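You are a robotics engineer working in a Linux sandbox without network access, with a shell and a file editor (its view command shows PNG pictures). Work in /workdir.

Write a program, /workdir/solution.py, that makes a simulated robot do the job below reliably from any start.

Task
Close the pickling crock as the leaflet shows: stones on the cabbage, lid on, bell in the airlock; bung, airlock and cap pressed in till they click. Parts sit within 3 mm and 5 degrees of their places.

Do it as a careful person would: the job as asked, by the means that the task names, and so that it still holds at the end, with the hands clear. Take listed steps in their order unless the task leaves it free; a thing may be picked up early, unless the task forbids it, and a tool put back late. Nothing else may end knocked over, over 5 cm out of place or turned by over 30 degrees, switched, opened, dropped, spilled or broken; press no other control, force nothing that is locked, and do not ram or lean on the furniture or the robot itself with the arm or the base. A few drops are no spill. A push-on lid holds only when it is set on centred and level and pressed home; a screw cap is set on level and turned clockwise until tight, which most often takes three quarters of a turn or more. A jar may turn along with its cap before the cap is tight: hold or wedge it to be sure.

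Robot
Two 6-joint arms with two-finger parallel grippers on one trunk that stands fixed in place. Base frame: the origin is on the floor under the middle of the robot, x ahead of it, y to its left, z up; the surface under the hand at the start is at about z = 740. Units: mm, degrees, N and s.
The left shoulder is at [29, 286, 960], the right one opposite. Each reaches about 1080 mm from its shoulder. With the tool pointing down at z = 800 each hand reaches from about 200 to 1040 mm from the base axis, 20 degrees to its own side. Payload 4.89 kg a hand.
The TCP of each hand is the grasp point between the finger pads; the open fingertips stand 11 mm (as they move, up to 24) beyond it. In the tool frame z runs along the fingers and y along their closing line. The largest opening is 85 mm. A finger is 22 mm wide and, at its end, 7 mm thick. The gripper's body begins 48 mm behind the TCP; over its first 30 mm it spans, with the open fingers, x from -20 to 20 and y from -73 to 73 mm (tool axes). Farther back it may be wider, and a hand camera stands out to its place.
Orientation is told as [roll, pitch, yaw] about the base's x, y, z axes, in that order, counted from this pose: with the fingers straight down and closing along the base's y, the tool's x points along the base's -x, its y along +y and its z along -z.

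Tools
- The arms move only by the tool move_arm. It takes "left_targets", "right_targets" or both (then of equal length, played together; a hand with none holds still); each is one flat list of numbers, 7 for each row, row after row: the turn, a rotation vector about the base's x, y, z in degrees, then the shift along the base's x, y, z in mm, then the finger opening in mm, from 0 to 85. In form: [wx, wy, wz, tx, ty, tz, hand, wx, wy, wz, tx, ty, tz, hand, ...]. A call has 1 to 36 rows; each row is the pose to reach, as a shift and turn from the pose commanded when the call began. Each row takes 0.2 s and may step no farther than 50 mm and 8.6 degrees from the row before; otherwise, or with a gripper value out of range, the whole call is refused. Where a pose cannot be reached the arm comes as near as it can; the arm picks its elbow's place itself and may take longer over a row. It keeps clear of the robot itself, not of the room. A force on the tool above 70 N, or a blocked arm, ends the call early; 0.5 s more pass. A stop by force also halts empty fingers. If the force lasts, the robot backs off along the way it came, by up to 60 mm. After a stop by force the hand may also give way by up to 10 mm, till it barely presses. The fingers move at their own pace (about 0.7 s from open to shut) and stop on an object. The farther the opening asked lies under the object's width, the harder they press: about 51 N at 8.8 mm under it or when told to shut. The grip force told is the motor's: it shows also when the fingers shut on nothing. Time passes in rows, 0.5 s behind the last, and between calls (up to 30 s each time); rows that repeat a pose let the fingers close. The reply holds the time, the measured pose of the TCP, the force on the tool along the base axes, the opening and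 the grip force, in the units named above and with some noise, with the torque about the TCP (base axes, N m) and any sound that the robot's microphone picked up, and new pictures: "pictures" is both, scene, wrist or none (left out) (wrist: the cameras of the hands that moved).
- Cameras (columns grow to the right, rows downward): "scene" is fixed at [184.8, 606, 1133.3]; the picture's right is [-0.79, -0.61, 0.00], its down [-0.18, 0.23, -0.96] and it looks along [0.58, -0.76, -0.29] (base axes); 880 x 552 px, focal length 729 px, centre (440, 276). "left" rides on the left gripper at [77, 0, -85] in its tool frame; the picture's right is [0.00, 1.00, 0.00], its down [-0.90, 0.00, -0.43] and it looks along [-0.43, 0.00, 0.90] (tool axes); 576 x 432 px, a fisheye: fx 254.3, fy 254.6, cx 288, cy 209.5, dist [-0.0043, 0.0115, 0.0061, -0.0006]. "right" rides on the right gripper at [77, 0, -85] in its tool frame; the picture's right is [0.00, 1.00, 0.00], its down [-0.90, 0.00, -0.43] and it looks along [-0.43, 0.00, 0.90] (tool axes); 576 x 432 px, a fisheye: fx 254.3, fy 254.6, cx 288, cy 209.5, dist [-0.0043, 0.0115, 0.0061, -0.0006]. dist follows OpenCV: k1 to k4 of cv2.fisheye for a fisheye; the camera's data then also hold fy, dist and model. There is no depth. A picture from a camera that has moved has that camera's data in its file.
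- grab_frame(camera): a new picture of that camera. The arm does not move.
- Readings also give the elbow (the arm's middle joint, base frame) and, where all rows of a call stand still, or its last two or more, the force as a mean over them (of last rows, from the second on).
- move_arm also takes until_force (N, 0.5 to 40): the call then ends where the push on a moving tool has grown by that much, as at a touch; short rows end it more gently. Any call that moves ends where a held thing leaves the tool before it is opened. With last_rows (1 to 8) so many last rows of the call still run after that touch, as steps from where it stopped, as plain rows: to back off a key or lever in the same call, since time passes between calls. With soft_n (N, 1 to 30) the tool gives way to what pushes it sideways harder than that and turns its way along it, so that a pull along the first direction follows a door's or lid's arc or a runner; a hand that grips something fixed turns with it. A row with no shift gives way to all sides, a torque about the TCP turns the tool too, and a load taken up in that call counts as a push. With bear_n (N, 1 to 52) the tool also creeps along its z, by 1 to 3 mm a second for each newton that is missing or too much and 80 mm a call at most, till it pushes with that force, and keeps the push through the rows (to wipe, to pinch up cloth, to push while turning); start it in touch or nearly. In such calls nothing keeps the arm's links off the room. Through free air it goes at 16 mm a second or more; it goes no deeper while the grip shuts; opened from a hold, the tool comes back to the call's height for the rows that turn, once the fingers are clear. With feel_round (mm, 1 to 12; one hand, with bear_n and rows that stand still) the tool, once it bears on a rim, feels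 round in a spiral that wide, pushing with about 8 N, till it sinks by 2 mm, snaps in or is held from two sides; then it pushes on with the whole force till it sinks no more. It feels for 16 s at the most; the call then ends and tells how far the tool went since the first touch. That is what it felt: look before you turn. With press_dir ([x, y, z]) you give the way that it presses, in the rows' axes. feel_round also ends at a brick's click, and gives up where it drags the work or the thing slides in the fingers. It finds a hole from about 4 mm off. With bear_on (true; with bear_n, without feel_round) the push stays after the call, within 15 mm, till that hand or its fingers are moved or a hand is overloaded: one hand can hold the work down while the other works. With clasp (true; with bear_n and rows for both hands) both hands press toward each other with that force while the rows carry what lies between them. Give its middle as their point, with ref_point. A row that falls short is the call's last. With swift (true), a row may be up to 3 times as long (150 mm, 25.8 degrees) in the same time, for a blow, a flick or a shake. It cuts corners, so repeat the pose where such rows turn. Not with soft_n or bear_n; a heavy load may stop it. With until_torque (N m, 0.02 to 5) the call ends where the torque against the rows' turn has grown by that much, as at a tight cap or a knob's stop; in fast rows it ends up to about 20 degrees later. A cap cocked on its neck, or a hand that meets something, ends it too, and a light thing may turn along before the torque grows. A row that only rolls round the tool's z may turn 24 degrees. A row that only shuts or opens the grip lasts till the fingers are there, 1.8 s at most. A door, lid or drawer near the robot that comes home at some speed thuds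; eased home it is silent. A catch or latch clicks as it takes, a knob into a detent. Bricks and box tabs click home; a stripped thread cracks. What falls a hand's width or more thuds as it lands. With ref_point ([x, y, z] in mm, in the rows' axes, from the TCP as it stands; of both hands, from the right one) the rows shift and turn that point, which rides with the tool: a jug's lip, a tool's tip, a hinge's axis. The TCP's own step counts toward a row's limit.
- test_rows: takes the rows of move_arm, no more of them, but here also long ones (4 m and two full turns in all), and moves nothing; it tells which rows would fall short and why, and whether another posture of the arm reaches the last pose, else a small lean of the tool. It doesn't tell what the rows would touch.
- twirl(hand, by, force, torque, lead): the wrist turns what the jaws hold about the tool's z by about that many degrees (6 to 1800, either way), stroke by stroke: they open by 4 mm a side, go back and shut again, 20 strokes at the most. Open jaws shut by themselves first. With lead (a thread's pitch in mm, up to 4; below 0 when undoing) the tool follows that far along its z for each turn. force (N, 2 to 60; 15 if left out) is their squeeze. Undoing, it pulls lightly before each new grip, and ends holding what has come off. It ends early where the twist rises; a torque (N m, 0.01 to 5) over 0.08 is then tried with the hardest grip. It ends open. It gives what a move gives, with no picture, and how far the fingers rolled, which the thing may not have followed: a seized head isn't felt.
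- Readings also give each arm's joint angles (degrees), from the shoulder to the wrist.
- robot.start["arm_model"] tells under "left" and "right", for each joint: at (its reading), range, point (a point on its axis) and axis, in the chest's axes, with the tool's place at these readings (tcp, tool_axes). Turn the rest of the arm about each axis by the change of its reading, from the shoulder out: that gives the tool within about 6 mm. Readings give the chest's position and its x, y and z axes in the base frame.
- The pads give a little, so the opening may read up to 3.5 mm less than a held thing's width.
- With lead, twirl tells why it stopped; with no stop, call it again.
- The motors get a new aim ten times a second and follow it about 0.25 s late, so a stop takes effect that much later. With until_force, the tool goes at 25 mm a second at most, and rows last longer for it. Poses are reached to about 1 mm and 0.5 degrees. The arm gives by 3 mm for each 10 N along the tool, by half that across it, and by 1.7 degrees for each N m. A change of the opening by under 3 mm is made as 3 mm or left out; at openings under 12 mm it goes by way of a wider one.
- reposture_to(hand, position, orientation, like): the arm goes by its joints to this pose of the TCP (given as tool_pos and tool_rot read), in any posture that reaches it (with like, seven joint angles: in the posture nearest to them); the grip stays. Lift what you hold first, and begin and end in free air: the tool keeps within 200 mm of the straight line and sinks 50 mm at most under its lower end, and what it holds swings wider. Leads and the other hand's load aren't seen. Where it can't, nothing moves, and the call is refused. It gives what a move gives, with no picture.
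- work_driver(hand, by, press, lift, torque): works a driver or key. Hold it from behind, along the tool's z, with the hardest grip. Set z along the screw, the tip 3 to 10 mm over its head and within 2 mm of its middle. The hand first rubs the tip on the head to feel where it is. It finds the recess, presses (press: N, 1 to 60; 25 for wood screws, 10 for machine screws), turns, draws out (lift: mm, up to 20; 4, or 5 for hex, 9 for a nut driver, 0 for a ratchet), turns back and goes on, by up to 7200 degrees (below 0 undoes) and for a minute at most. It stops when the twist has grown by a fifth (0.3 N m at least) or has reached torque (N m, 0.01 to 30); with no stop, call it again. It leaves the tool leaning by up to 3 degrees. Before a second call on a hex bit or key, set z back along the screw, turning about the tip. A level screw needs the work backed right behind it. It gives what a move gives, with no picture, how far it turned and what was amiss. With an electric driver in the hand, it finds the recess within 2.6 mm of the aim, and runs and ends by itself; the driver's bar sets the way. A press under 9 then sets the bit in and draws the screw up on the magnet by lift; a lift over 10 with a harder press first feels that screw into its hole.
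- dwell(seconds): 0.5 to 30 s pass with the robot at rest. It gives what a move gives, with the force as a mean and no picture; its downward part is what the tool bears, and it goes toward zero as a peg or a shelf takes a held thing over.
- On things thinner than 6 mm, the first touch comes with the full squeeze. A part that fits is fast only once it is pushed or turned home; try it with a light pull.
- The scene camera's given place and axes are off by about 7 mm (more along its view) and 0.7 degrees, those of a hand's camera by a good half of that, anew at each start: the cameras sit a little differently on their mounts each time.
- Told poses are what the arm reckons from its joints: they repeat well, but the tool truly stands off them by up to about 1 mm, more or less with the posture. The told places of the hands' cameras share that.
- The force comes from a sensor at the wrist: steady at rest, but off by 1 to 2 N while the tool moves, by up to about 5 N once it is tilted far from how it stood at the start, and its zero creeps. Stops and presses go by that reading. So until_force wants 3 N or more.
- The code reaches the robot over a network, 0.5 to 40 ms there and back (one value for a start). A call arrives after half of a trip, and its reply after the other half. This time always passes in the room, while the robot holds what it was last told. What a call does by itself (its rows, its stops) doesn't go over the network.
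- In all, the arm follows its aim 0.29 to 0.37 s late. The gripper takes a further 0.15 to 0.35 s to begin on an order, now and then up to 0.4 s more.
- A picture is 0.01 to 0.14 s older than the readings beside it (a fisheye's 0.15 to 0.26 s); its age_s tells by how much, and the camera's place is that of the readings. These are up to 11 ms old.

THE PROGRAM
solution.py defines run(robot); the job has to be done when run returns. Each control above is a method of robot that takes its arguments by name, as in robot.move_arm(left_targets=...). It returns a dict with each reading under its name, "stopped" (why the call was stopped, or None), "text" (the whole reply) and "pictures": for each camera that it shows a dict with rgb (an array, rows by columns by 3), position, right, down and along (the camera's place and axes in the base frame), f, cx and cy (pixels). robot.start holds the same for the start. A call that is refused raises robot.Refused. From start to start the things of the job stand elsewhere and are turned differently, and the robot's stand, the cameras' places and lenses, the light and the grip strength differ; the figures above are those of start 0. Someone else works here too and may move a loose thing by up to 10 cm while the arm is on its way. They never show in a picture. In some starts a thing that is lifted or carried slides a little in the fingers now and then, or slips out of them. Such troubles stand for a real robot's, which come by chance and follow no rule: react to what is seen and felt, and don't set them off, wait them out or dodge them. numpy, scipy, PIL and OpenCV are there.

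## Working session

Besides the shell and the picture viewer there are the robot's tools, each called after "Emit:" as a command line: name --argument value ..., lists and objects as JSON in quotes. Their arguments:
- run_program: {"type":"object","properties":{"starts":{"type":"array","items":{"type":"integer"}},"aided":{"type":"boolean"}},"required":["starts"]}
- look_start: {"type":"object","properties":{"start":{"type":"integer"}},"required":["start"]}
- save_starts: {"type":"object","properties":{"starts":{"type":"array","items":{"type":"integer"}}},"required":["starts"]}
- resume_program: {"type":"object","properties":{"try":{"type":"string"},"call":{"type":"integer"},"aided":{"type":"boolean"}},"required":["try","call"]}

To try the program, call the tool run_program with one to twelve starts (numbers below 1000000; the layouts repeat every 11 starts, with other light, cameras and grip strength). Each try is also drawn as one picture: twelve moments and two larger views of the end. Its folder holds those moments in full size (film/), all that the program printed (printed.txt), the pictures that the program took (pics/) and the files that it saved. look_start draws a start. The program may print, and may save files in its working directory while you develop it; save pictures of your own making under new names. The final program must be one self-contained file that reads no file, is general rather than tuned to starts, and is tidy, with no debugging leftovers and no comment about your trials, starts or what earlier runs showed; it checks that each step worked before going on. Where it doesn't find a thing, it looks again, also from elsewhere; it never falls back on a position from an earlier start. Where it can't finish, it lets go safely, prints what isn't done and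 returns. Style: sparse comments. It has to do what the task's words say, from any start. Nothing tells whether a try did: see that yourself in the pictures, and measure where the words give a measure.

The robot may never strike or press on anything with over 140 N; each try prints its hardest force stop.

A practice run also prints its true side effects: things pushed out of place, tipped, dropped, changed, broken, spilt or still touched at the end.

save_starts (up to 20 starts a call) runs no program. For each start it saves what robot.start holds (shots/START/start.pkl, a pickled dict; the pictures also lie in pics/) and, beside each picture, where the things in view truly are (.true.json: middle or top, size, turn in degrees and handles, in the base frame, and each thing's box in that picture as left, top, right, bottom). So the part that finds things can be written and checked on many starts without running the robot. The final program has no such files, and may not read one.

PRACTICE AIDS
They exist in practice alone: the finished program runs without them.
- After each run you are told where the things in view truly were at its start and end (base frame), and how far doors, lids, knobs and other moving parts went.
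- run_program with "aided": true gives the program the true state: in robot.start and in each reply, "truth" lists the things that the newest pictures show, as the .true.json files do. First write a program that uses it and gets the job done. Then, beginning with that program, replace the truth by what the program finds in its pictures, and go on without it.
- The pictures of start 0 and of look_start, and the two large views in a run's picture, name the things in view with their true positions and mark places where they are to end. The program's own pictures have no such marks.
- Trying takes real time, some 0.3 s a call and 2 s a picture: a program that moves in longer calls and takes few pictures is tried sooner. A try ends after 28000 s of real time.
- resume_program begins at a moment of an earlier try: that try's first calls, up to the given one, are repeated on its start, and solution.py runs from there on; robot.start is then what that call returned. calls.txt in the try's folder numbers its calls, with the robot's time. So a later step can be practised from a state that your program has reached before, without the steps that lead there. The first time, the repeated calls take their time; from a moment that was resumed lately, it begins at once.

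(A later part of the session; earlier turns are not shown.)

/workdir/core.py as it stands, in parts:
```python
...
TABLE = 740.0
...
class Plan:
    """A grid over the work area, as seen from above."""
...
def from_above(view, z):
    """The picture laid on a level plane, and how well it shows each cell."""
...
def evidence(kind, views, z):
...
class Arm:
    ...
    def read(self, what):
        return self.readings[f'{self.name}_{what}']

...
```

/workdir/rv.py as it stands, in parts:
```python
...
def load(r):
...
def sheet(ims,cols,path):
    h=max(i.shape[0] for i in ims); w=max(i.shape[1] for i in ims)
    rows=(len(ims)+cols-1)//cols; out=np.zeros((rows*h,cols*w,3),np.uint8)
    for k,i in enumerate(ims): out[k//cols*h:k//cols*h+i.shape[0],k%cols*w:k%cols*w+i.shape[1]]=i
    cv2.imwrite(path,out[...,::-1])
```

```bash
cd /workdir && cat src/z_dev.py; cat rv.py; cat lg; ls; ls runs | tail -40
```

```text
# ---- development shim
import pickle as _pk, time as _time, traceback as _tb, sys as _sys
_NAMES = {'crock': 'pickling crock', 'stone': 'pickling stone', 'lid': 'oak lid', 'bung': 'bored bung', 'airlock': 'airlock', 'bell': 'float bell', 'cap': 'airlock cap', 'holder': 'airlock holder'}
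_S = {'truth': [], 'clock': 0, 'n': 0, 'tr': {}}
def _say(*a): print('%3d %5.1f' % (_S['n'], _S['clock']), *a)
class _Rec:
    def __init__(s, robot):
        s.r = robot; s.start = robot.start; s.Refused = robot.Refused; s.log = []
    def __getattr__(s, name):
        def call(**kw):
            r = getattr(s.r, name)(**kw); _S['n'] += 1
            s.log.append((name, kw, {k: ({c: dict(p, rgb=None) for c, p in v.items()} if k == 'pictures' else v) for k, v in r.items()}))
            _S['clock'] = r.get('clock', _S['clock'])
            if name == 'grab_frame': _S['truth'] = r.get('truth') or []
            if name == 'move_arm':
                odd = [l for l in r['text'].split('\n') if not l.startswith(('clock', 'left_', 'right_', 'chest', 'left j', 'right j', 'stopped'))]
                st = r['stopped']
                if odd or (st and 'as was asked' not in st): _say('   !!', (st or '')[:200], [o[:160] for o in odd])
            return r
        return call
def _err(thing):
    if thing.pose is None: return 'none'
    T = [t for t in _S['truth'] if t['name'] == _NAMES[thing.kind.name]]
    s = '%s %s t%.1f' % (thing.kind.name, thing.middle.round(1).tolist(), thing.tilt)
    if T:
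        t = min(T, key=lambda t: norm(thing.middle - t['centre']))
        s += ' err %s T%s' % ((thing.middle - t['centre']).round(1).tolist(), t['tilt'])
        if thing.kind is STONE: s += ' dyaw %.1f' % wrap(heading(thing.pose[:3, 0]) - t['yaw'])
    return s
def _trace(owner, name, fmt):
    f = getattr(owner, name)
    def g(*a, **k):
        t = _time.process_time(); r = f(*a, **k)
        m = fmt(r, *a, **k)
        if m: _say(name, m, '(%.1fs)' % (_time.process_time() - t) if _time.process_time() - t > 1.5 else '')
        return r
    setattr(owner, name, staticmethod(g) if isinstance(vars(owner).get(name), staticmethod) else g)
_me = _sys.modules.get(__name__)
_fit = fit
def fit(*a, **k):
    r = _fit(*a, **k); _S.setdefault('q', []).append(round(float(r[1]), 2)); return r
def _q(n=1): return 'q%s' % _S.get('q', [])[-n:]
def _mv(m): return '%s %s cost %.1f open %.0f place %s %s' % (m.arm.name, 'final' if m.final else 'RELAY', m.cost, m.opening, (m.goal @ inv(m.hold))[:3, 3].round().tolist(), tool_angles(m.goal @ inv(m.hold)).round().tolist())
_trace(Job, 'plan', lambda r, s, t: '%s pick %s %s' % (t.kind.name, tool_angles(t.pose @ inv(r.hold)).round().tolist(), _mv(r)))
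_trace(Job, 'identify', lambda r, s, t, v, fallen=False: '%s %s q%.2f' % (r, _err(t), agreement(t, best_views(t, v, 2), [s.crock] * (t is not s.crock and s.crock.pose is not None)) if r else 0))
_trace(Job, 'refresh', lambda r, s, t, *a, **k: '%s %s %s' % (r, _err(t), _q()))
_trace(Job, 'calibrate', lambda r, s, arm, v: '%s %s %s' % (arm.name, (arm.mount - CAMERA_MOUNT)[:3, 3].round(1), turn_between(CAMERA_MOUNT, arm.mount).round(2)))
_trace(Job, 'check_hold', lambda r, s, arm, v: '%s %s w%.1f' % (_err(arm.load), _q(2), arm.opening))
_trace(Job, 'pick', lambda r, s, t, m: 'w%.1f f%.0f F%s' % (m.arm.opening, m.arm.read('finger_force'), m.arm.force))
_trace(Job, 'inspect', lambda r, s, t, arm: '%s off %s' % (r, (t.middle - apply(s.seat_near(t, t.pose), t.kind.middle)).round(1)))
_trace(Job, 'seen_in_seat', lambda r, s, t, v: '%s %s %s' % (r, _err(t), _q()))
_trace(Job, 'press', lambda r, arm, most: '%s F%s z%.1f' % (r, arm.force, arm.tool[2, 3]))
_trace(Arm, 'lower', lambda r, arm, *a, **k: '%s F%s foot-seat %s' % (bool(r), arm.force, '%.1f' % (arm.load.pose[2, 3] - TABLE - arm.load.kind.seat) if arm.load else ''))
_run = run
def run(robot):
    rec = _Rec(robot)
    import io, contextlib
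    buf = io.StringIO()
    try:
        with contextlib.redirect_stdout(buf): _run(rec)
    except Exception: _tb.print_exc(file=buf)
    finally:
        if type(robot).__name__ == 'Replay': print(buf.getvalue())
        else:
            open('log.txt', 'w').write(buf.getvalue())
            print('\n'.join(l for l in buf.getvalue().split('\n') if l and (not l[:3].strip().isdigit() or '!!' in l and 'snap' not in l)))
        if type(robot).__name__ != 'Replay': _pk.dump((dict(robot.start, pictures={}), rec.log), open('rec.pkl', 'wb'))
"""load views from a rec.pkl"""
import pickle, re, sys, glob
import solution as S
from solution import *
N={v:k for k,v in S._NAMES.items()}
KINDS={k.name:k for k in (CROCK,HOLDER,STONE,LID,BUNG,AIRLOCK,BELL,CAP)}
class FA: pass
def folder(r): return glob.glob('runs/%03d_*'%r)[0] if isinstance(r,int) else r
def pics(d,e): return sorted([f for f in glob.glob(d+'/pics/*.'+e) if '/000_' not in f and 'true' not in f],key=lambda f:int(f.split('/')[-1].split('_')[0]))
def load(r):
    d=folder(r)
    import os,json
    if os.path.exists(d+'/rec.pkl'): start,log=pickle.load(open(d+'/rec.pkl','rb'))
    else:
        start={}; log=[('x',{},{})]*500
        nums=[int(l.split()[0]) for l in open(d+'/calls.txt') if 'grab' in l]
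        for n,f in zip(nums,pics(d,'json')):
            c=os.path.basename(f)[:-5].split('_')[1]
            p=json.load(open(f)); T=frame(np.array([p['right'],p['down'],p['along']]).T,p['position'])@inv(CAMERA_MOUNT)
            log[n-1]=('grab_frame',{'camera':c},{'pictures':{c:p},'left_tool_pos':0,c+'_tool_pos':T[:3,3],c+'_tool_rot':tool_angles(T),c+'_opening':85})
    txt=open(d+('/log.txt' if os.path.exists(d+'/log.txt') else '/printed.txt')).read()
    arms={}
    for n in ('left','right'):
        a=FA(); a.calibrated=True; a.name=n; a.mount=CAMERA_MOUNT.copy(); a.balance=np.ones(3,np.float32)
        m=re.findall(r'calibrate %s \[(.*?)\] \[(.*?)\]'%n,txt)
        if m:
            t,w=[np.array(x.split(),float) for x in m[-1]]
            a.mount=frame((turn(w)@CAMERA_MOUNT)[:3,:3],CAMERA_MOUNT[:3,3]+t)
        arms[n]=a
    views={}; rd=start; files=iter(pics(d,'png'))
    for i,(name,kw,rep) in enumerate(log,1):
        if 'left_tool_pos' in rep: rd=rep
        if name=='grab_frame' and kw['camera'] in arms:
            a=arms[kw['camera']]; a.tool=tool_pose(rd[a.name+'_tool_pos'],rd[a.name+'_tool_rot']); a.opening=rd[a.name+'_opening']
            p=dict(rep['pictures'][a.name]); p['rgb']=cv2.imread(next(files))[...,::-1].copy()
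            v=View(a,p); v.rgb=p['rgb']; v.truth=rep.get('truth') or []; v.n=i; views[i]=v
    for a in arms.values():
        vs=[v for v in views.values() if v.arm is a][:3]
        if vs: c=table_colour(vs); a.balance=(c.mean()/c).astype(np.float32)
    src=open(d+'/solution.py').read() if os.path.exists(d+'/solution.py') else ''
    m=re.search(r'^PRESET = (.*)$',src,re.M)
    if m:
        P=eval(m.group(1))
        for n,a in arms.items(): a.mount=np.array(P['mount'][n]); a.balance=np.array(P['balance'][n],np.float32)
    return views,log,start
def true_things(v,name=None):
    out=[]
    for t in v.truth:
        if t['name'] not in N: continue
        k=KINDS[N[t['name']]]
        if name and k.name!=name: continue
        p=spin(t['yaw'])@turn([0,t['tilt'] if t['tilt']>10 else 0,0])@shift(-k.middle)
        c=np.array(t['centre'],float)
        if k is CROCK: c[2]=740+k.middle[2]-0
        out.append(Thing(k,shift(c)@p))
    return out
def draw(v,things=(),scale=2,box=None,reach=4,blockers=(),gain=1):
    im=cv2.resize(np.clip(v.rgb*float(gain),0,255).astype(np.uint8),None,fx=scale,fy=scale,interpolation=cv2.INTER_CUBIC)
    for th in things:
        pts,off,w,g=match(v,th,reach,blockers)
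        for p,o,ww in zip(v.project(pts),off,w):
            col=(0,255,0) if ww>0.5 and abs(o)<1 else (255,255,0) if ww>0.5 else (255,0,0)
            cv2.circle(im,tuple(np.rint((p+0.5)*scale-0.5).astype(int).tolist()),1,col,-1)
    if box: im=im[box[1]*scale:box[3]*scale,box[0]*scale:box[2]*scale]
    im=im.copy(); cv2.putText(im,str(v.n),(5,20),0,0.7,(0,255,255),2)
    return im
def sheet(ims,cols,path):
    h=max(i.shape[0] for i in ims); w=max(i.shape[1] for i in ims)
    rows=(len(ims)+cols-1)//cols; out=np.zeros((rows*h,cols*w,3),np.uint8)
    for k,i in enumerate(ims): out[k//cols*h:k//cols*h+i.shape[0],k%cols*w:k%cols*w+i.shape[1]]=i
    cv2.imwrite(path,out[...,::-1])
#!/bin/bash
# lg RUN PATTERN [before] [after]
grep -m1 -B${3:-3} -A${4:-10} -E "$2" runs/$1/log.txt | cut -c1-190 | sed 's/refresh True/r/; s/check_hold/ch/' | awk '{$1=$1};1'
__pycache__
build.sh
cases.py
core.py
cs.py
e1.py
e2.py
ev.py
fit0.py
fita.py
fitall.py
fitc.py
fits.py
geo.py
lg
m1.py
mkexp.py
pics
replay.py
runs
rv.py
shots
solution.py
src
start0
t3.py
t4.py
t5.py
t6.py
t7.py
t_lens.py
t_plan.py
t_survey.py
tv.py
v
v1.py
v2.py
v3.py
v4.py
v5.py
v6.py
vis0.py
002_start6
003_start0
007_start0
008_start3
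009_start0
010_start0
011_start1
011_start2
011_start3
011_start4
012_start1
012_start10
012_start2
012_start3
012_start4
012_start5
012_start6
012_start7
012_start8
012_start9
013_start11
013_start12
013_start13
013_start14
013_start15
013_start16
013_start17
013_start18
013_start19
013_start20
013_start21
013_start22
014_start3
015_start3
016_start3
```

View /workdir/start0/pics/000_scene.png

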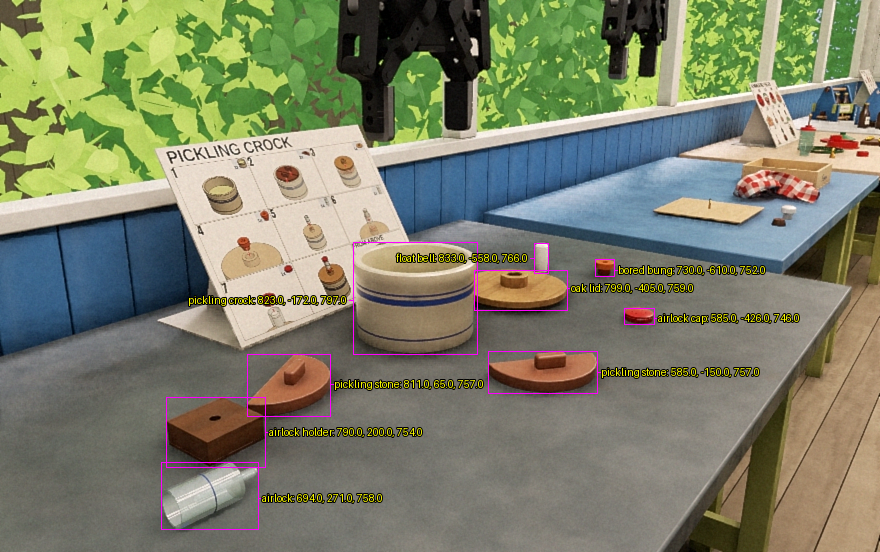

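```bash
cd /workdir && cat v6.py mkexp.py e2.py; cat runs/016_start3/printed.txt | tail -30; ls runs/016_start3; python3 v6.py runs/016_start3 1 20
```

```text
from rv import *
V,log,st=load(sys.argv[1]); ks=[k for k in sorted(V) if int(sys.argv[2])<=k<=int(sys.argv[3])]
sheet([draw(V[k],[],1) for k in ks],3,'v/a.png')
for i,(n,k,r) in enumerate(log,1):
    if int(sys.argv[2])<=i<=int(sys.argv[3]):
        h='right' if 'right' in str(k) else 'left'
        print(i,n,r.get(h+'_tool_pos'),r.get(h+'_tool_rot'),r.get(h+'_opening'),r.get(h+'_contact_force'),(r.get('stopped') or '')[:50],r.get('heard') or '')
"""mkexp.py RUN BODY.py : solution.py = core + body, with the run's arm model, mounts and balances as PRESET"""
import sys, pickle
from rv import *
d=sys.argv[1]; V,log,st=load(d); arms={v.arm.name:v.arm for v in V.values()}
am=json_=st['arm_model']
import json
def plain(x): return x.tolist() if hasattr(x,'tolist') else {k:plain(v) for k,v in x.items()} if isinstance(x,dict) else [plain(v) for v in x] if isinstance(x,(list,tuple)) else x
pre='\nPRESET = %r\n'%dict(model=plain(am),mount={n:a.mount.tolist() for n,a in arms.items()},balance={n:a.balance.tolist() for n,a in arms.items()})
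pre+='''
def preset(robot):
    robot.start = dict(robot.start, arm_model=PRESET['model'])
    job = Job(robot)
    for arm in job.arms:
        arm.mount, arm.balance, arm.calibrated = np.array(PRESET['mount'][arm.name]), np.array(PRESET['balance'][arm.name], np.float32), True
        arm.grip = min(arm.opening, 85)
    return job
'''
open('solution.py','w').write(open('core.py').read()+pre+open(sys.argv[2]).read()+open('src/z_dev.py').read())
def run(robot):
    job = preset(robot); arm = job.arms[1]
    bell = Thing(BELL, resting(BELL, 0, [689, -234, 740])); rng = np.random.default_rng(1)
    def top(v, z):
        b, q = fit(Thing(BELL, raised(bell.pose, z + 740 - bell.pose[2, 3])), [v], [3, 3, 0, 0, 0, 0], 8); return b.pose, q
    arm.grip = 46.
    arm.straight(raised(arm.tool, 60))
    arm.straight(aimed(bell.middle + [0, 0, 200], [0, 0, 0], 0, 0), 40)
    for k in range(48):
        lean, height, play, tip = (0, 16)[k % 2], (19, 14)[k // 2 % 2], (6, 3.5, 15)[k // 4 % 3], {19: 40.3, 14: 44}
        grasp = lambda: aimed(apply(bell.pose, [0, 0, tip[height] + 8 * np.sin(np.radians(lean))]), [3 * (lean > 0), 0, fingertip(24)], 0, lean)
        arm.grip = 46.
        arm.straight(raised(grasp(), 0 if k else 30), 8)
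        if not k: bell.pose, _ = top(arm.look(), 0); arm.straight(grasp(), 8)
        arm.set_grip(0)
        t0 = arm.tool; p0, _ = top(arm.look(), 0); hold = inv(t0) @ p0
        want = shift([689, -234, 740 + height])
        arm.straight(raised(want, 15) @ inv(hold), 10); arm.straight(want @ inv(hold), 3)
        p1 = arm.tool @ hold
        arm.set_grip(24 + play)
        bell.pose = frame(origin=[*p1[:2, 3], 740]); bell.pose, q = top(arm.look(), 0)
        print('lean %2d h %d play %4.1f tilt' % (lean, height, play), np.degrees(p1[:2, 2]).round(2), 'moved', (bell.pose - p1)[:2, 3].round(1), round(q, 2))
        if q < 0.5: break
lean  0 h 19 play  6.0 tilt [ 0. -0.] moved [-0.1 -0.2] 1.0
lean 16 h 19 play  6.0 tilt [0. 0.] moved [-0.   0.1] 0.01
calls.txt
film
film.png
log.txt
pics
printed.txt
rec.pkl
solution.py
1 move_arm [688.6, -234.3, 889.9] [-0.1, -16.0, 1.1] 46.5 [0.2, 0.7, 0.7]  
2 move_arm [688.7, -233.6, 966.5] [0.2, 0.0, 0.2] 46.5 [0.6, -0.2, 0.0]  
3 move_arm [689.4, -234.4, 834.0] [0.2, 0.1, 0.2] 46.5 [0.3, 0.1, 0.7]  
4 grab_frame None None None None  
5 move_arm [690.0, -234.6, 804.8] [-0.3, -0.2, -0.1] 46.5 [0.6, 0.1, 0.8]  
6 move_arm [690.1, -234.7, 804.9] [-0.3, -0.2, -0.1] 23.7 [0.5, 0.1, 1.0]  
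7 grab_frame None None None None  
8 move_arm [689.1, -233.8, 838.1] [-0.3, -0.2, -0.1] 23.7 [0.5, 0.3, -0.1]  
9 move_arm [689.2, -234.1, 824.6] [-0.3, -0.2, -0.1] 23.7 [0.5, 0.1, 0.8]  
10 move_arm [689.2, -234.1, 824.7] [-0.3, -0.2, -0.1] 30.4 [0.2, 0.1, 0.8]  
11 grab_frame None None None None  
12 move_arm [684.8, -234.1, 806.2] [0.0, -15.8, -0.1] 46.5 [0.6, 0.4, 1.0]  
13 move_arm [684.8, -234.2, 806.2] [0.0, -15.8, -0.1] 23.7 [0.7, 0.2, 1.3]  
14 grab_frame None None None None  
15 move_arm [684.6, -234.4, 840.4] [0.0, -15.8, -0.1] 23.7 [0.3, 0.7, 0.8]  
16 move_arm [684.5, -234.5, 825.4] [0.0, -15.8, -0.1] 23.7 [0.7, 0.6, 1.3]  
17 move_arm [684.5, -234.4, 825.4] [0.0, -15.8, -0.1] 29.9 [0.7, 0.8, 1.6]  
18 grab_frame None None None None  
```

View /workdir/v/a.png

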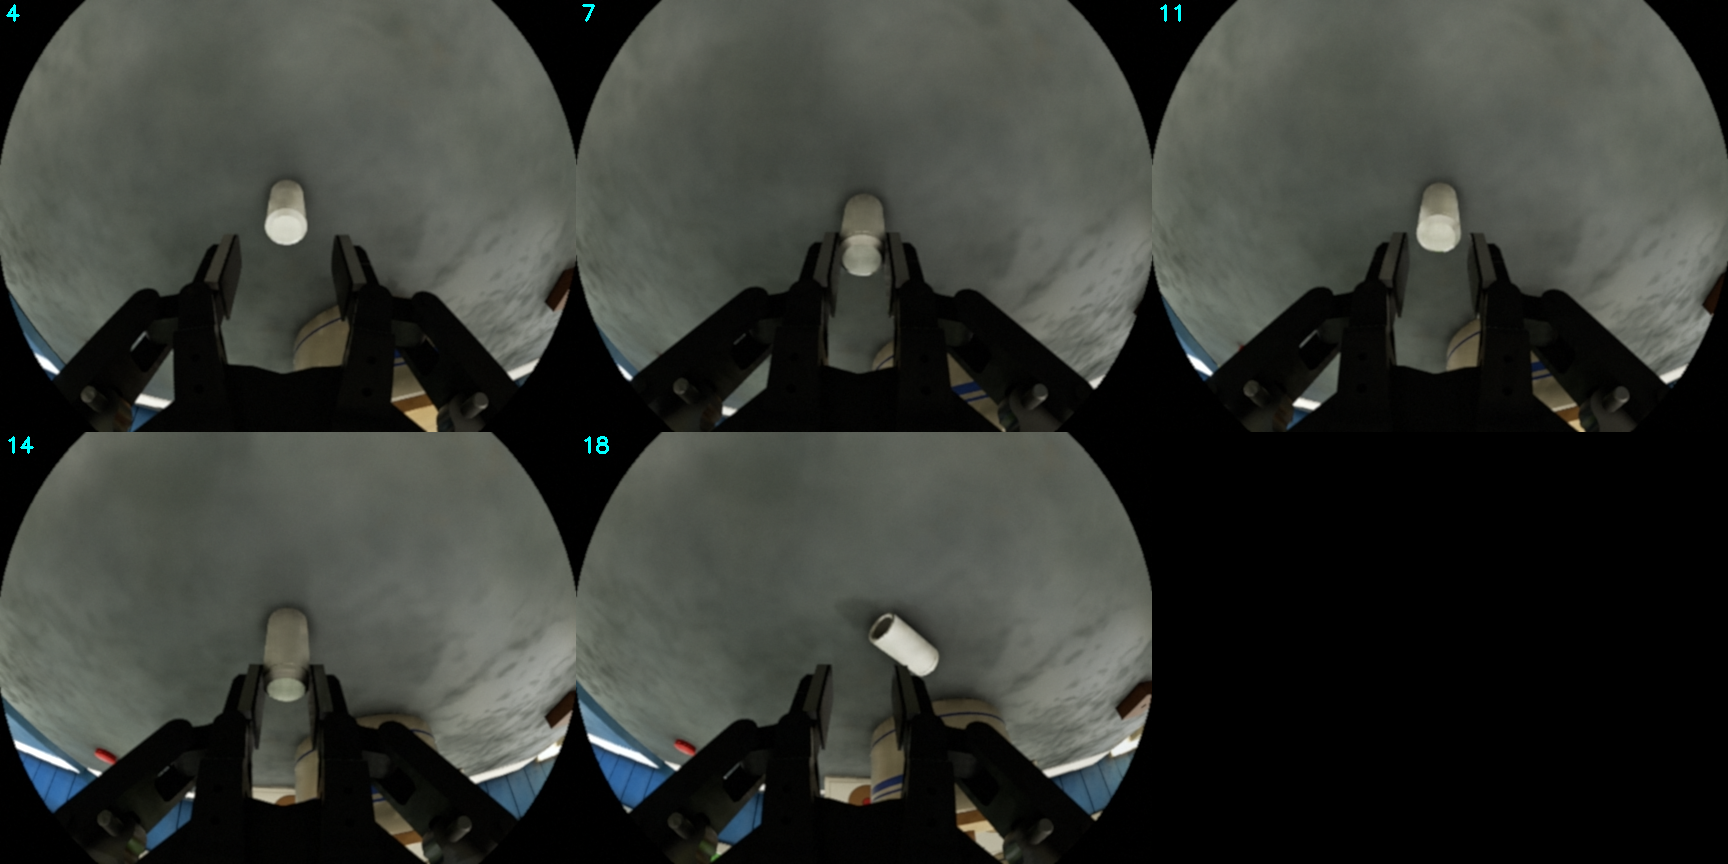

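```bash
cd /workdir && cat > s1.py <<'EOF'
import pickle,glob,re,sys,numpy as np
for d in sorted(sum([glob.glob('runs/'+p) for p in sys.argv[1:]],[]),key=lambda s:int(s.split('start')[1])):
    st,log=pickle.load(open(d+'/rec.pkl','rb')); txt=open(d+'/log.txt').read()
    pl=re.findall(r'plan bell pick (\[.*?\]) (\w+) final.*place (\[.*?\]) (\[.*?\])',txt)
    bell=air=crock=None
    for n,k,r in log:
        T={t['name']:t for t in r.get('truth') or []}
        if 'float bell' in T and abs(T['float bell']['centre'][2]-926)<3 and 'airlock' in T: bell,air=T['float bell'],T['airlock']
    print(d[5:], pl[-1][1:] if pl else '', (np.array(bell['centre'])-air['centre']).round(1).tolist() if bell else None, bell and bell['tilt'], air and air['tilt'])
EOF
python3 s1.py '012*' '013*'; python3 - <<'EOF'
import pickle,glob,numpy as np
st,log=pickle.load(open('/workdir/runs/013_start11/rec.pkl','rb'))
print(st['truth'][0])
EOF
```

```text
012_start1  None None None
012_start2  None None None
012_start3 ('right', '[877.0, -140.0, 985.0]', '[-0.0, -16.0, 16.0]') [1.0, -2.0, 10.0] 0 0
012_start4 ('right', '[837.0, -226.0, 982.0]', '[0.0, 0.0, 3.0]') [0.0, 0.0, 10.0] 0 0
012_start5 ('right', '[793.0, -170.0, 982.0]', '[0.0, -0.0, 12.0]') [0.0, 0.0, 10.0] 0 0
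012_start6 ('right', '[825.0, -86.0, 984.0]', '[-0.0, -8.0, 21.0]') [1.0, 0.0, 10.0] 0 0
012_start7  None None None
012_start8 ('right', '[855.0, -311.0, 982.0]', '[0.0, -0.0, 4.0]') [1.0, 0.0, 10.0] 0 0
012_start9 ('right', '[792.0, -233.0, 982.0]', '[0.0, 0.0, 3.0]') [0.0, 2.0, 10.0] 0 0
012_start10 ('right', '[819.0, -127.0, 984.0]', '[0.0, -8.0, 8.0]') [0.0, -1.0, 10.0] 0 0
013_start11  None None None
013_start12 ('right', '[542.0, -82.0, 984.0]', '[-0.0, -8.0, 20.0]') [1.0, 0.0, 10.0] 0 0
013_start13 ('right', '[816.0, -131.0, 982.0]', '[-0.0, 0.0, 18.0]') [-1.0, 0.0, 10.0] 0 0
013_start14  None None None
013_start15 ('right', '[836.0, -227.0, 982.0]', '[-0.0, 0.0, 3.0]') [0.0, 0.0, 10.0] 0 0
013_start16 ('right', '[794.0, -172.0, 982.0]', '[-0.0, -0.0, 12.0]') [0.0, 0.0, 10.0] 0 0
013_start17 ('right', '[826.0, -86.0, 984.0]', '[-0.0, -8.0, 21.0]') [0.0, 0.0, 10.0] 0 0
013_start18 ('right', '[839.0, -99.0, 984.0]', '[-0.0, -8.0, 14.0]') [-1.0, 1.0, 10.0] 0 0
013_start19 ('right', '[855.0, -310.0, 982.0]', '[0.0, 0.0, 4.0]') [-1.0, 1.0, 10.0] 0 0
013_start20 ('right', '[790.0, -235.0, 982.0]', '[0.0, 0.0, 11.0]') [-1.0, 0.0, 10.0] 0 0
013_start21 ('right', '[820.0, -128.0, 984.0]', '[-0.0, -8.0, 8.0]') [0.0, 2.0, 10.0] 0 0
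013_start22 ('right', '[822.0, -171.0, 982.0]', '[0.0, 0.0, 5.0]') [-1.0, -1.0, 10.0] 0 0
{'name': 'pickling crock', 'centre': [823.0, -172.0, 797.0], 'size': [176.0, 176.0, 115.0], 'yaw': -71.0, 'tilt': 0, 'foot_top_z': [740.0, 855.0]}
```

```bash
cd /workdir && cat runs/013_start11/log.txt | cut -c1-170 | head -70; cat runs/013_start11/printed.txt; cat replay.py t_plan.py tv.py
```

```text
 14  18.9 identify True crock [821.7, -175.0, 797.0] t0.0 err [-1.3, -3.0, -0.0] T0 q0.66 
 14  18.9 identify True lid [795.9, -407.3, 759.0] t0.0 err [-3.1, -2.3, -0.0] T0 q0.69 
 14  18.9 identify True stone [812.2, 66.9, 756.7] t0.0 err [1.2, 1.9, -0.3] T0 dyaw 0.8 q0.63 
 14  18.9 identify True stone [581.7, -153.9, 756.7] t0.0 err [-3.3, -3.9, -0.3] T0 dyaw -0.4 q0.73 
 14  18.9 identify True holder [791.0, 201.3, 754.0] t0.0 q0.64 
 22  34.5 calibrate right [-2.8 -0.3 -3.6] [-0.41  0.09  0.01] 
 31  50.9 calibrate left [-1.2 -1.3 -5.9] [-0.24  0.22 -0.42] 
 31  50.9 identify True crock [823.3, -168.7, 797.0] t0.0 err [0.3, 3.3, 0.0] T0 q0.86 
 31  50.9 identify True lid [799.2, -404.2, 759.0] t0.0 err [0.2, 0.8, 0.0] T0 q0.88 
 31  50.9 identify True stone [813.5, 64.0, 756.7] t0.0 err [2.5, -1.0, -0.3] T0 dyaw 1.0 q0.90 
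 31  50.9 identify True stone [586.5, -148.8, 756.8] t0.0 err [1.5, 1.2, -0.2] T0 dyaw -1.6 q0.56 
 31  50.9 identify True holder [790.9, 200.5, 754.0] t0.0 err [0.9, 0.5, 0.0] T0 q0.97 
 31  50.9 identify True bung [730.0, -609.3, 752.5] t0.0 err [-0.0, 0.7, 0.5] T0 q0.84 
 31  50.9 identify True airlock [691.7, 270.9, 758.1] t90.0 err [-2.3, -0.1, 0.1] T90 q0.67 
 31  50.9 identify True bell [834.1, -557.6, 766.0] t0.0 err [1.1, 0.4, 0.0] T0 q1.00 
 31  50.9 identify True cap [584.6, -424.3, 746.0] t0.0 err [-0.4, 1.7, -0.0] T0 q0.95 
 31  50.9 plan stone pick [-0.0, -24.0, -63.0] left final cost 1.9 open 36 place [798.0, -189.0, 854.0] [0.0, -24.0, -45.0] 
 33  59.1 refresh True stone [812.9, 63.9, 756.7] t0.0 err [1.9, -1.1, -0.3] T0 dyaw 0.9 q[0.68] 
 35  61.4 refresh True stone [811.0, 65.2, 756.8] t0.0 err [0.0, 0.2, -0.2] T0 dyaw -0.3 q[0.92] 
 37  64.5 pick w13.9 f57 F[ 2.  -0.6 -0.4] 
 39  67.9 check_hold stone [796.6, -196.2, 878.7] t0.3 err [0.6, -0.2, -0.3] T0 dyaw 0.1 q[0.84, 0.8] w13.9 
 39  67.9 refresh True crock [822.0, -170.4, 797.0] t0.0 err [-1.0, 1.6, 0.0] T0 q[0.64] 
 40  73.2 lower True F[ 0.3 -0.7 -1.6] foot-seat 0.3 
 44  78.2 refresh True crock [822.5, -171.0, 797.0] t0.0 err [-0.5, 1.0, 0.0] T0 q[0.56] 
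 44  78.2 seen_in_seat True stone [797.5, -197.1, 824.8] t0.0 err [1.5, -0.1, -0.2] T0 dyaw 0.7 q[0.93] 
 44  78.2 inspect True off [1.3 0.9 0. ] 
 44  78.2 plan stone pick [-0.0, 0.0, 50.0] right final cost 0.5 open 36 place [845.0, -148.0, 851.0] [0.0, -0.0, -44.0] 
 47  85.8 refresh True stone [585.7, -149.2, 756.8] t0.0 err [0.7, 0.8, -0.2] T0 dyaw -0.4 q[0.98] 
 49  88.0 refresh True stone [585.5, -148.9, 756.7] t0.0 err [0.5, 1.1, -0.3] T0 dyaw -0.3 q[1.0] 
 50  89.9 pick w13.9 f58 F[-0.5 -0.7  0. ] 
 52  94.5 check_hold stone [847.9, -143.5, 871.4] t0.7 err [-0.1, 0.5, 0.4] T1 dyaw -0.2 q[0.62, 0.62] w13.9 
 52  94.5 refresh True crock [822.9, -171.1, 797.0] t0.0 err [-0.1, 0.9, 0.0] T0 q[0.74] 
 53  99.5 lower True F[-0.2 -0.1 -2. ] foot-seat 1.2 
 57 104.2 refresh True crock [822.7, -171.1, 797.0] t0.0 err [-0.3, 0.9, 0.0] T0 q[0.66] 
 57 104.2 seen_in_seat True stone [849.2, -143.3, 824.7] t0.0 err [-0.8, 0.7, -0.3] T0 dyaw -0.1 q[0.99] 
 57 104.2 inspect True off [ 0.2  0.9 -0. ] 
 57 104.2 plan lid pick [0.0, 0.0, -14.0] right final cost 0.0 open 68 place [823.0, -171.0, 890.0] [-0.0, -0.0, 1.0] 
 59 107.3 refresh True crock [822.4, -171.1, 797.0] t0.0 err [-0.6, 0.9, 0.0] T0 q[0.81] 
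 59 107.3 plan lid pick [0.0, 0.0, -14.0] right final cost 0.0 open 68 place [822.0, -171.0, 890.0] [-0.0, -0.0, 1.0] 
 61 109.9 refresh True lid [798.4, -404.1, 759.0] t0.0 err [-0.6, 0.9, 0.0] T0 q[1.0] 
 63 112.0 refresh True lid [798.9, -404.4, 759.0] t0.0 err [-0.1, 0.6, 0.0] T0 q[0.79] 
 64 114.0 pick w43.5 f56 F[-1.1 -0.3  1. ] 
 66 116.3 check_hold lid [826.2, -360.7, 895.8] t0.2 err [0.2, 0.3, -0.2] T0 q[0.9, 0.89] w43.5 
 66 116.3 refresh True crock [822.4, -167.6, 797.0] t0.0 err [-0.6, 4.4, 0.0] T0 q[0.7] 
 68 118.8 check_hold lid [822.5, -171.1, 881.5] t0.1 err [-0.5, -0.1, 0.5] T0 q[0.97, 0.95] w43.5 
 69 121.9 lower True F[-0.6 -0.7 -2.1] foot-seat 0.1 
 73 126.0 seen_in_seat True lid [823.1, -171.1, 866.0] t0.0 err [0.1, 0.9, 0.0] T0 q[1.0] 
 73 126.0 inspect True off [0.7 0.1 0. ] 
 73 126.0 plan bung pick [0.0, 0.0, -31.0] right final cost 0.0 open 56 place [823.0, -171.0, 910.0] [-0.0, -0.0, 14.0] 
 75 129.7 refresh True bung [730.5, -609.3, 752.5] t0.0 err [0.5, 0.7, 0.5] T0 q[1.0] 
 77 131.5 refresh True bung [730.5, -609.3, 752.5] t0.0 err [0.5, 0.7, 0.5] T0 q[0.99] 
 78 133.4 pick w23.1 f58 F[ 0.  -0.4  2.8] 
 79 135.9    !! stopped in row 10 (right hand): the held thing left the tool; the commanded pose is now the measured one []
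Trying again: the way was cut short: stopped in row 10 (right hand): the held thing left the tool; the commanded pose is now the measured one.
 82 140.4 refresh True lid [822.7, -170.8, 866.0] t0.0 err [-0.3, 1.2, 0.0] T0 q[0.99] 
 82 140.4 seen_in_seat False bung [781.9, -367.1, 794.7] t0.4 err [15.9, 115.9, 40.7] T66 q[0.16] 
 86 145.8 identify False bung [781.9, -367.1, 794.7] t0.4 err [15.9, 115.9, 40.7] T66 q0.00 
100 165.3 identify False bung [781.9, -367.1, 794.7] t0.4 err [15.9, 115.9, 40.7] T66 q0.00 (1.6s)
126 201.4 identify True bung [767.3, -481.1, 752.5] t180.0 err [1.3, 1.9, -1.5] T66 q0.63 (2.7s)
Stopped: no way to take the bung as it lies.
Not done: bung, airlock, bell, cap.
 79 135.9    !! stopped in row 10 (right hand): the held thing left the tool; the commanded pose is now the measured one []
Trying again: the way was cut short: stopped in row 10 (right hand): the held thing left the tool; the commanded pose is now the measured one.
Stopped: no way to take the bung as it lies.
Not done: bung, airlock, bell, cap.
"""runs the present solution.py against a recorded run, as far as they agree"""
import sys, solution, cases
R=cases.Replay(sys.argv[1])
if len(sys.argv)>2: R.log=R.log[:int(sys.argv[2])]
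try: solution.run(R)
except cases.Done: pass
from solution import *
import solution as S, pickle, json, time, sys
N={v:k for k,v in S._NAMES.items()}
def truth(s):
    out={}
    for k in range(s%11,80,11):
        for c in ['scene','left','right']:
            for t in json.load(open(f'shots/{k}/pics/000_{c}.true.json'))['things']: 
                if not any(u['name']==t['name'] and norm(np.array(u['centre'])-t['centre'])<10 for u in out.values()): out[len(out)]=t
    return list(out.values())
def setup(s):
    class R: start=pickle.load(open(f'shots/{s}/start.pkl','rb'))
    job=Job(R); T=truth(s)
    for th in job.things:
        t=[t for t in T if N.get(t['name'])==th.kind.name][0]; T.remove(t)
        th.pose=resting(th.kind,t['tilt'],t['centre'][:2]+[740],t['yaw'])
    P=Plan.points(0); job.bare=((P[...,0]>430)&(P[...,0]<1000)&(P[...,1]<400)&(P[...,1]>-750)).astype(np.float32)
    return job
if __name__=='__main__':
  for s in range(11):
    job=setup(s); print('start',s)
    for th in job.steps:
        for k in range(3):
            m=job.plan(th); th.pose=m.goal
            if m.final: th.pose=job.seat_near(th,m.goal); th.done=True; break
"""views with mounts refined against the truth"""
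from rv import *
import os
def refined(d):
    V,log,st=load(d)
    f=d+'/mounts.pkl'
    arms={v.arm.name:v.arm for v in V.values()}
    if os.path.exists(f):
        for n,m in pickle.load(open(f,'rb')).items(): arms[n].mount=m
        return V
    for name,arm in arms.items():
        vs=[v for v in V.values() if v.arm is arm and v.opening>80]
        data=[(v,[t for t in true_things(v) if t.kind in (LID,STONE,HOLDER,CAP,BUNG) and t.middle[2]<770]) for v in vs]
        for it in range(3):
            A=np.diag(1/np.array([2,2,2,.3,.3,.3])**2); b=np.zeros(6)
            for v,T in data:
                for t in T:
                    pts,off,w,g=match(v,t,3)
                    if len(pts)<15 or (w*(abs(off)<1.5)).mean()<0.6: continue
                    J=-motion_rows(pts,g,v.eye,v.pose[:3,:3]); W=robust(off,w,3); A+=J.T*W@J; b+=J.T*W@off
            p=np.linalg.solve(A,b); arm.mount=arm.mount@shift(p[:3])@turn(p[3:])
    pickle.dump({n:a.mount for n,a in arms.items()},open(f,'wb'))
    return V
```

```bash
cd /workdir && cat > s2.py <<'EOF'
import pickle,glob,re,sys,numpy as np
for d in sorted(sum([glob.glob('runs/'+p) for p in sys.argv[1:]],[]),key=lambda s:int(s.split('start')[1])):
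    st,log=pickle.load(open(d+'/rec.pkl','rb')); last={}; held=False; out=[]
    for i,(n,k,r) in enumerate([('s',{},st)]+log):
        if n=='move_arm':
            for h in ('left','right'):
                if h+'_targets' in k and k[h+'_targets'][-1]==0: held=i
        if n=='move_arm': continue
        for t in r.get('truth') or []:
            c=np.array(t['centre'])
            if 'stone' in t['name']: continue
            if t['name'] in last:
                c0,i0=last[t['name']]
                if 3<np.linalg.norm(c-c0) and abs(c[2]-c0[2])<2 and c[2]<800: out.append((t['name'],i0,i,'lastheld',held,(c-c0).tolist()))
            last[t['name']]=(c,i)
    pl=re.findall(r'(\d+) +[\d.]+ plan (\w+)',open(d+'/log.txt').read())
    if out: print(d[5:],out,pl)
EOF
python3 s2.py '012*' '013*'; grep -l "not where it was" runs/01[23]*/log.txt
```

```text
012_start5 [('oak lid', 62, 67, 'lastheld', 64, [4.0, 6.0, 0.0]), ('airlock', 114, 129, 'lastheld', 110, [-51.0, -60.0, 0.0])] [('31', 'stone'), ('44', 'stone'), ('56', 'lid'), ('58', 'lid'), ('71', 'lid'), ('73', 'lid'), ('88', 'bung'), ('127', 'airlock'), ('135', 'airlock'), ('155', 'bell'), ('167', 'cap')]
012_start9 [('airlock', 139, 142, 'lastheld', 135, [41.0, 31.0, 0.0])] [('78', 'stone'), ('90', 'stone'), ('104', 'lid'), ('107', 'lid'), ('121', 'bung'), ('139', 'airlock'), ('150', 'airlock'), ('170', 'bell'), ('183', 'cap')]
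013_start20 [('float bell', 150, 156, 'lastheld', 153, [-23.0, 119.0, 0.0])] [('31', 'stone'), ('45', 'stone'), ('57', 'stone'), ('71', 'lid'), ('74', 'lid'), ('88', 'bung'), ('121', 'airlock'), ('145', 'bell'), ('160', 'bell'), ('172', 'cap')]
013_start22 [('bored bung', 80, 85, 'lastheld', 82, [41.0, 194.0, 0.0])] [('31', 'stone'), ('45', 'stone'), ('60', 'lid'), ('62', 'lid'), ('76', 'bung'), ('89', 'bung'), ('109', 'airlock'), ('132', 'bell'), ('145', 'cap')]
runs/012_start5/log.txt
runs/012_start9/log.txt
```

```bash
cd /workdir && cat > v7.py <<'EOF'
from rv import *
ims=[]
for d in sys.argv[1:]:
    V,log,st=load('runs/'+d); vs=[V[k] for k in sorted(V)[:6]]
    tot=np.zeros(Plan.SHAPE+(3,)); W=np.full(Plan.SHAPE,1e-4)
    for v in vs:
        p,w=from_above(v,TABLE); tot+=p*w[...,None]; W+=w
    im=(tot/W[...,None]).clip(0,255).astype(np.uint8)
    bare=evidence(None,vs,TABLE)
    ims+= [im[::-1,::-1].copy(), np.dstack([(bare*255).astype(np.uint8)]*3)[::-1,::-1].copy()]
sheet(ims,2,'v/a.png')
EOF
python3 v7.py 013_start11 013_start13 013_start18 && echo ok
```

```text
ok
```

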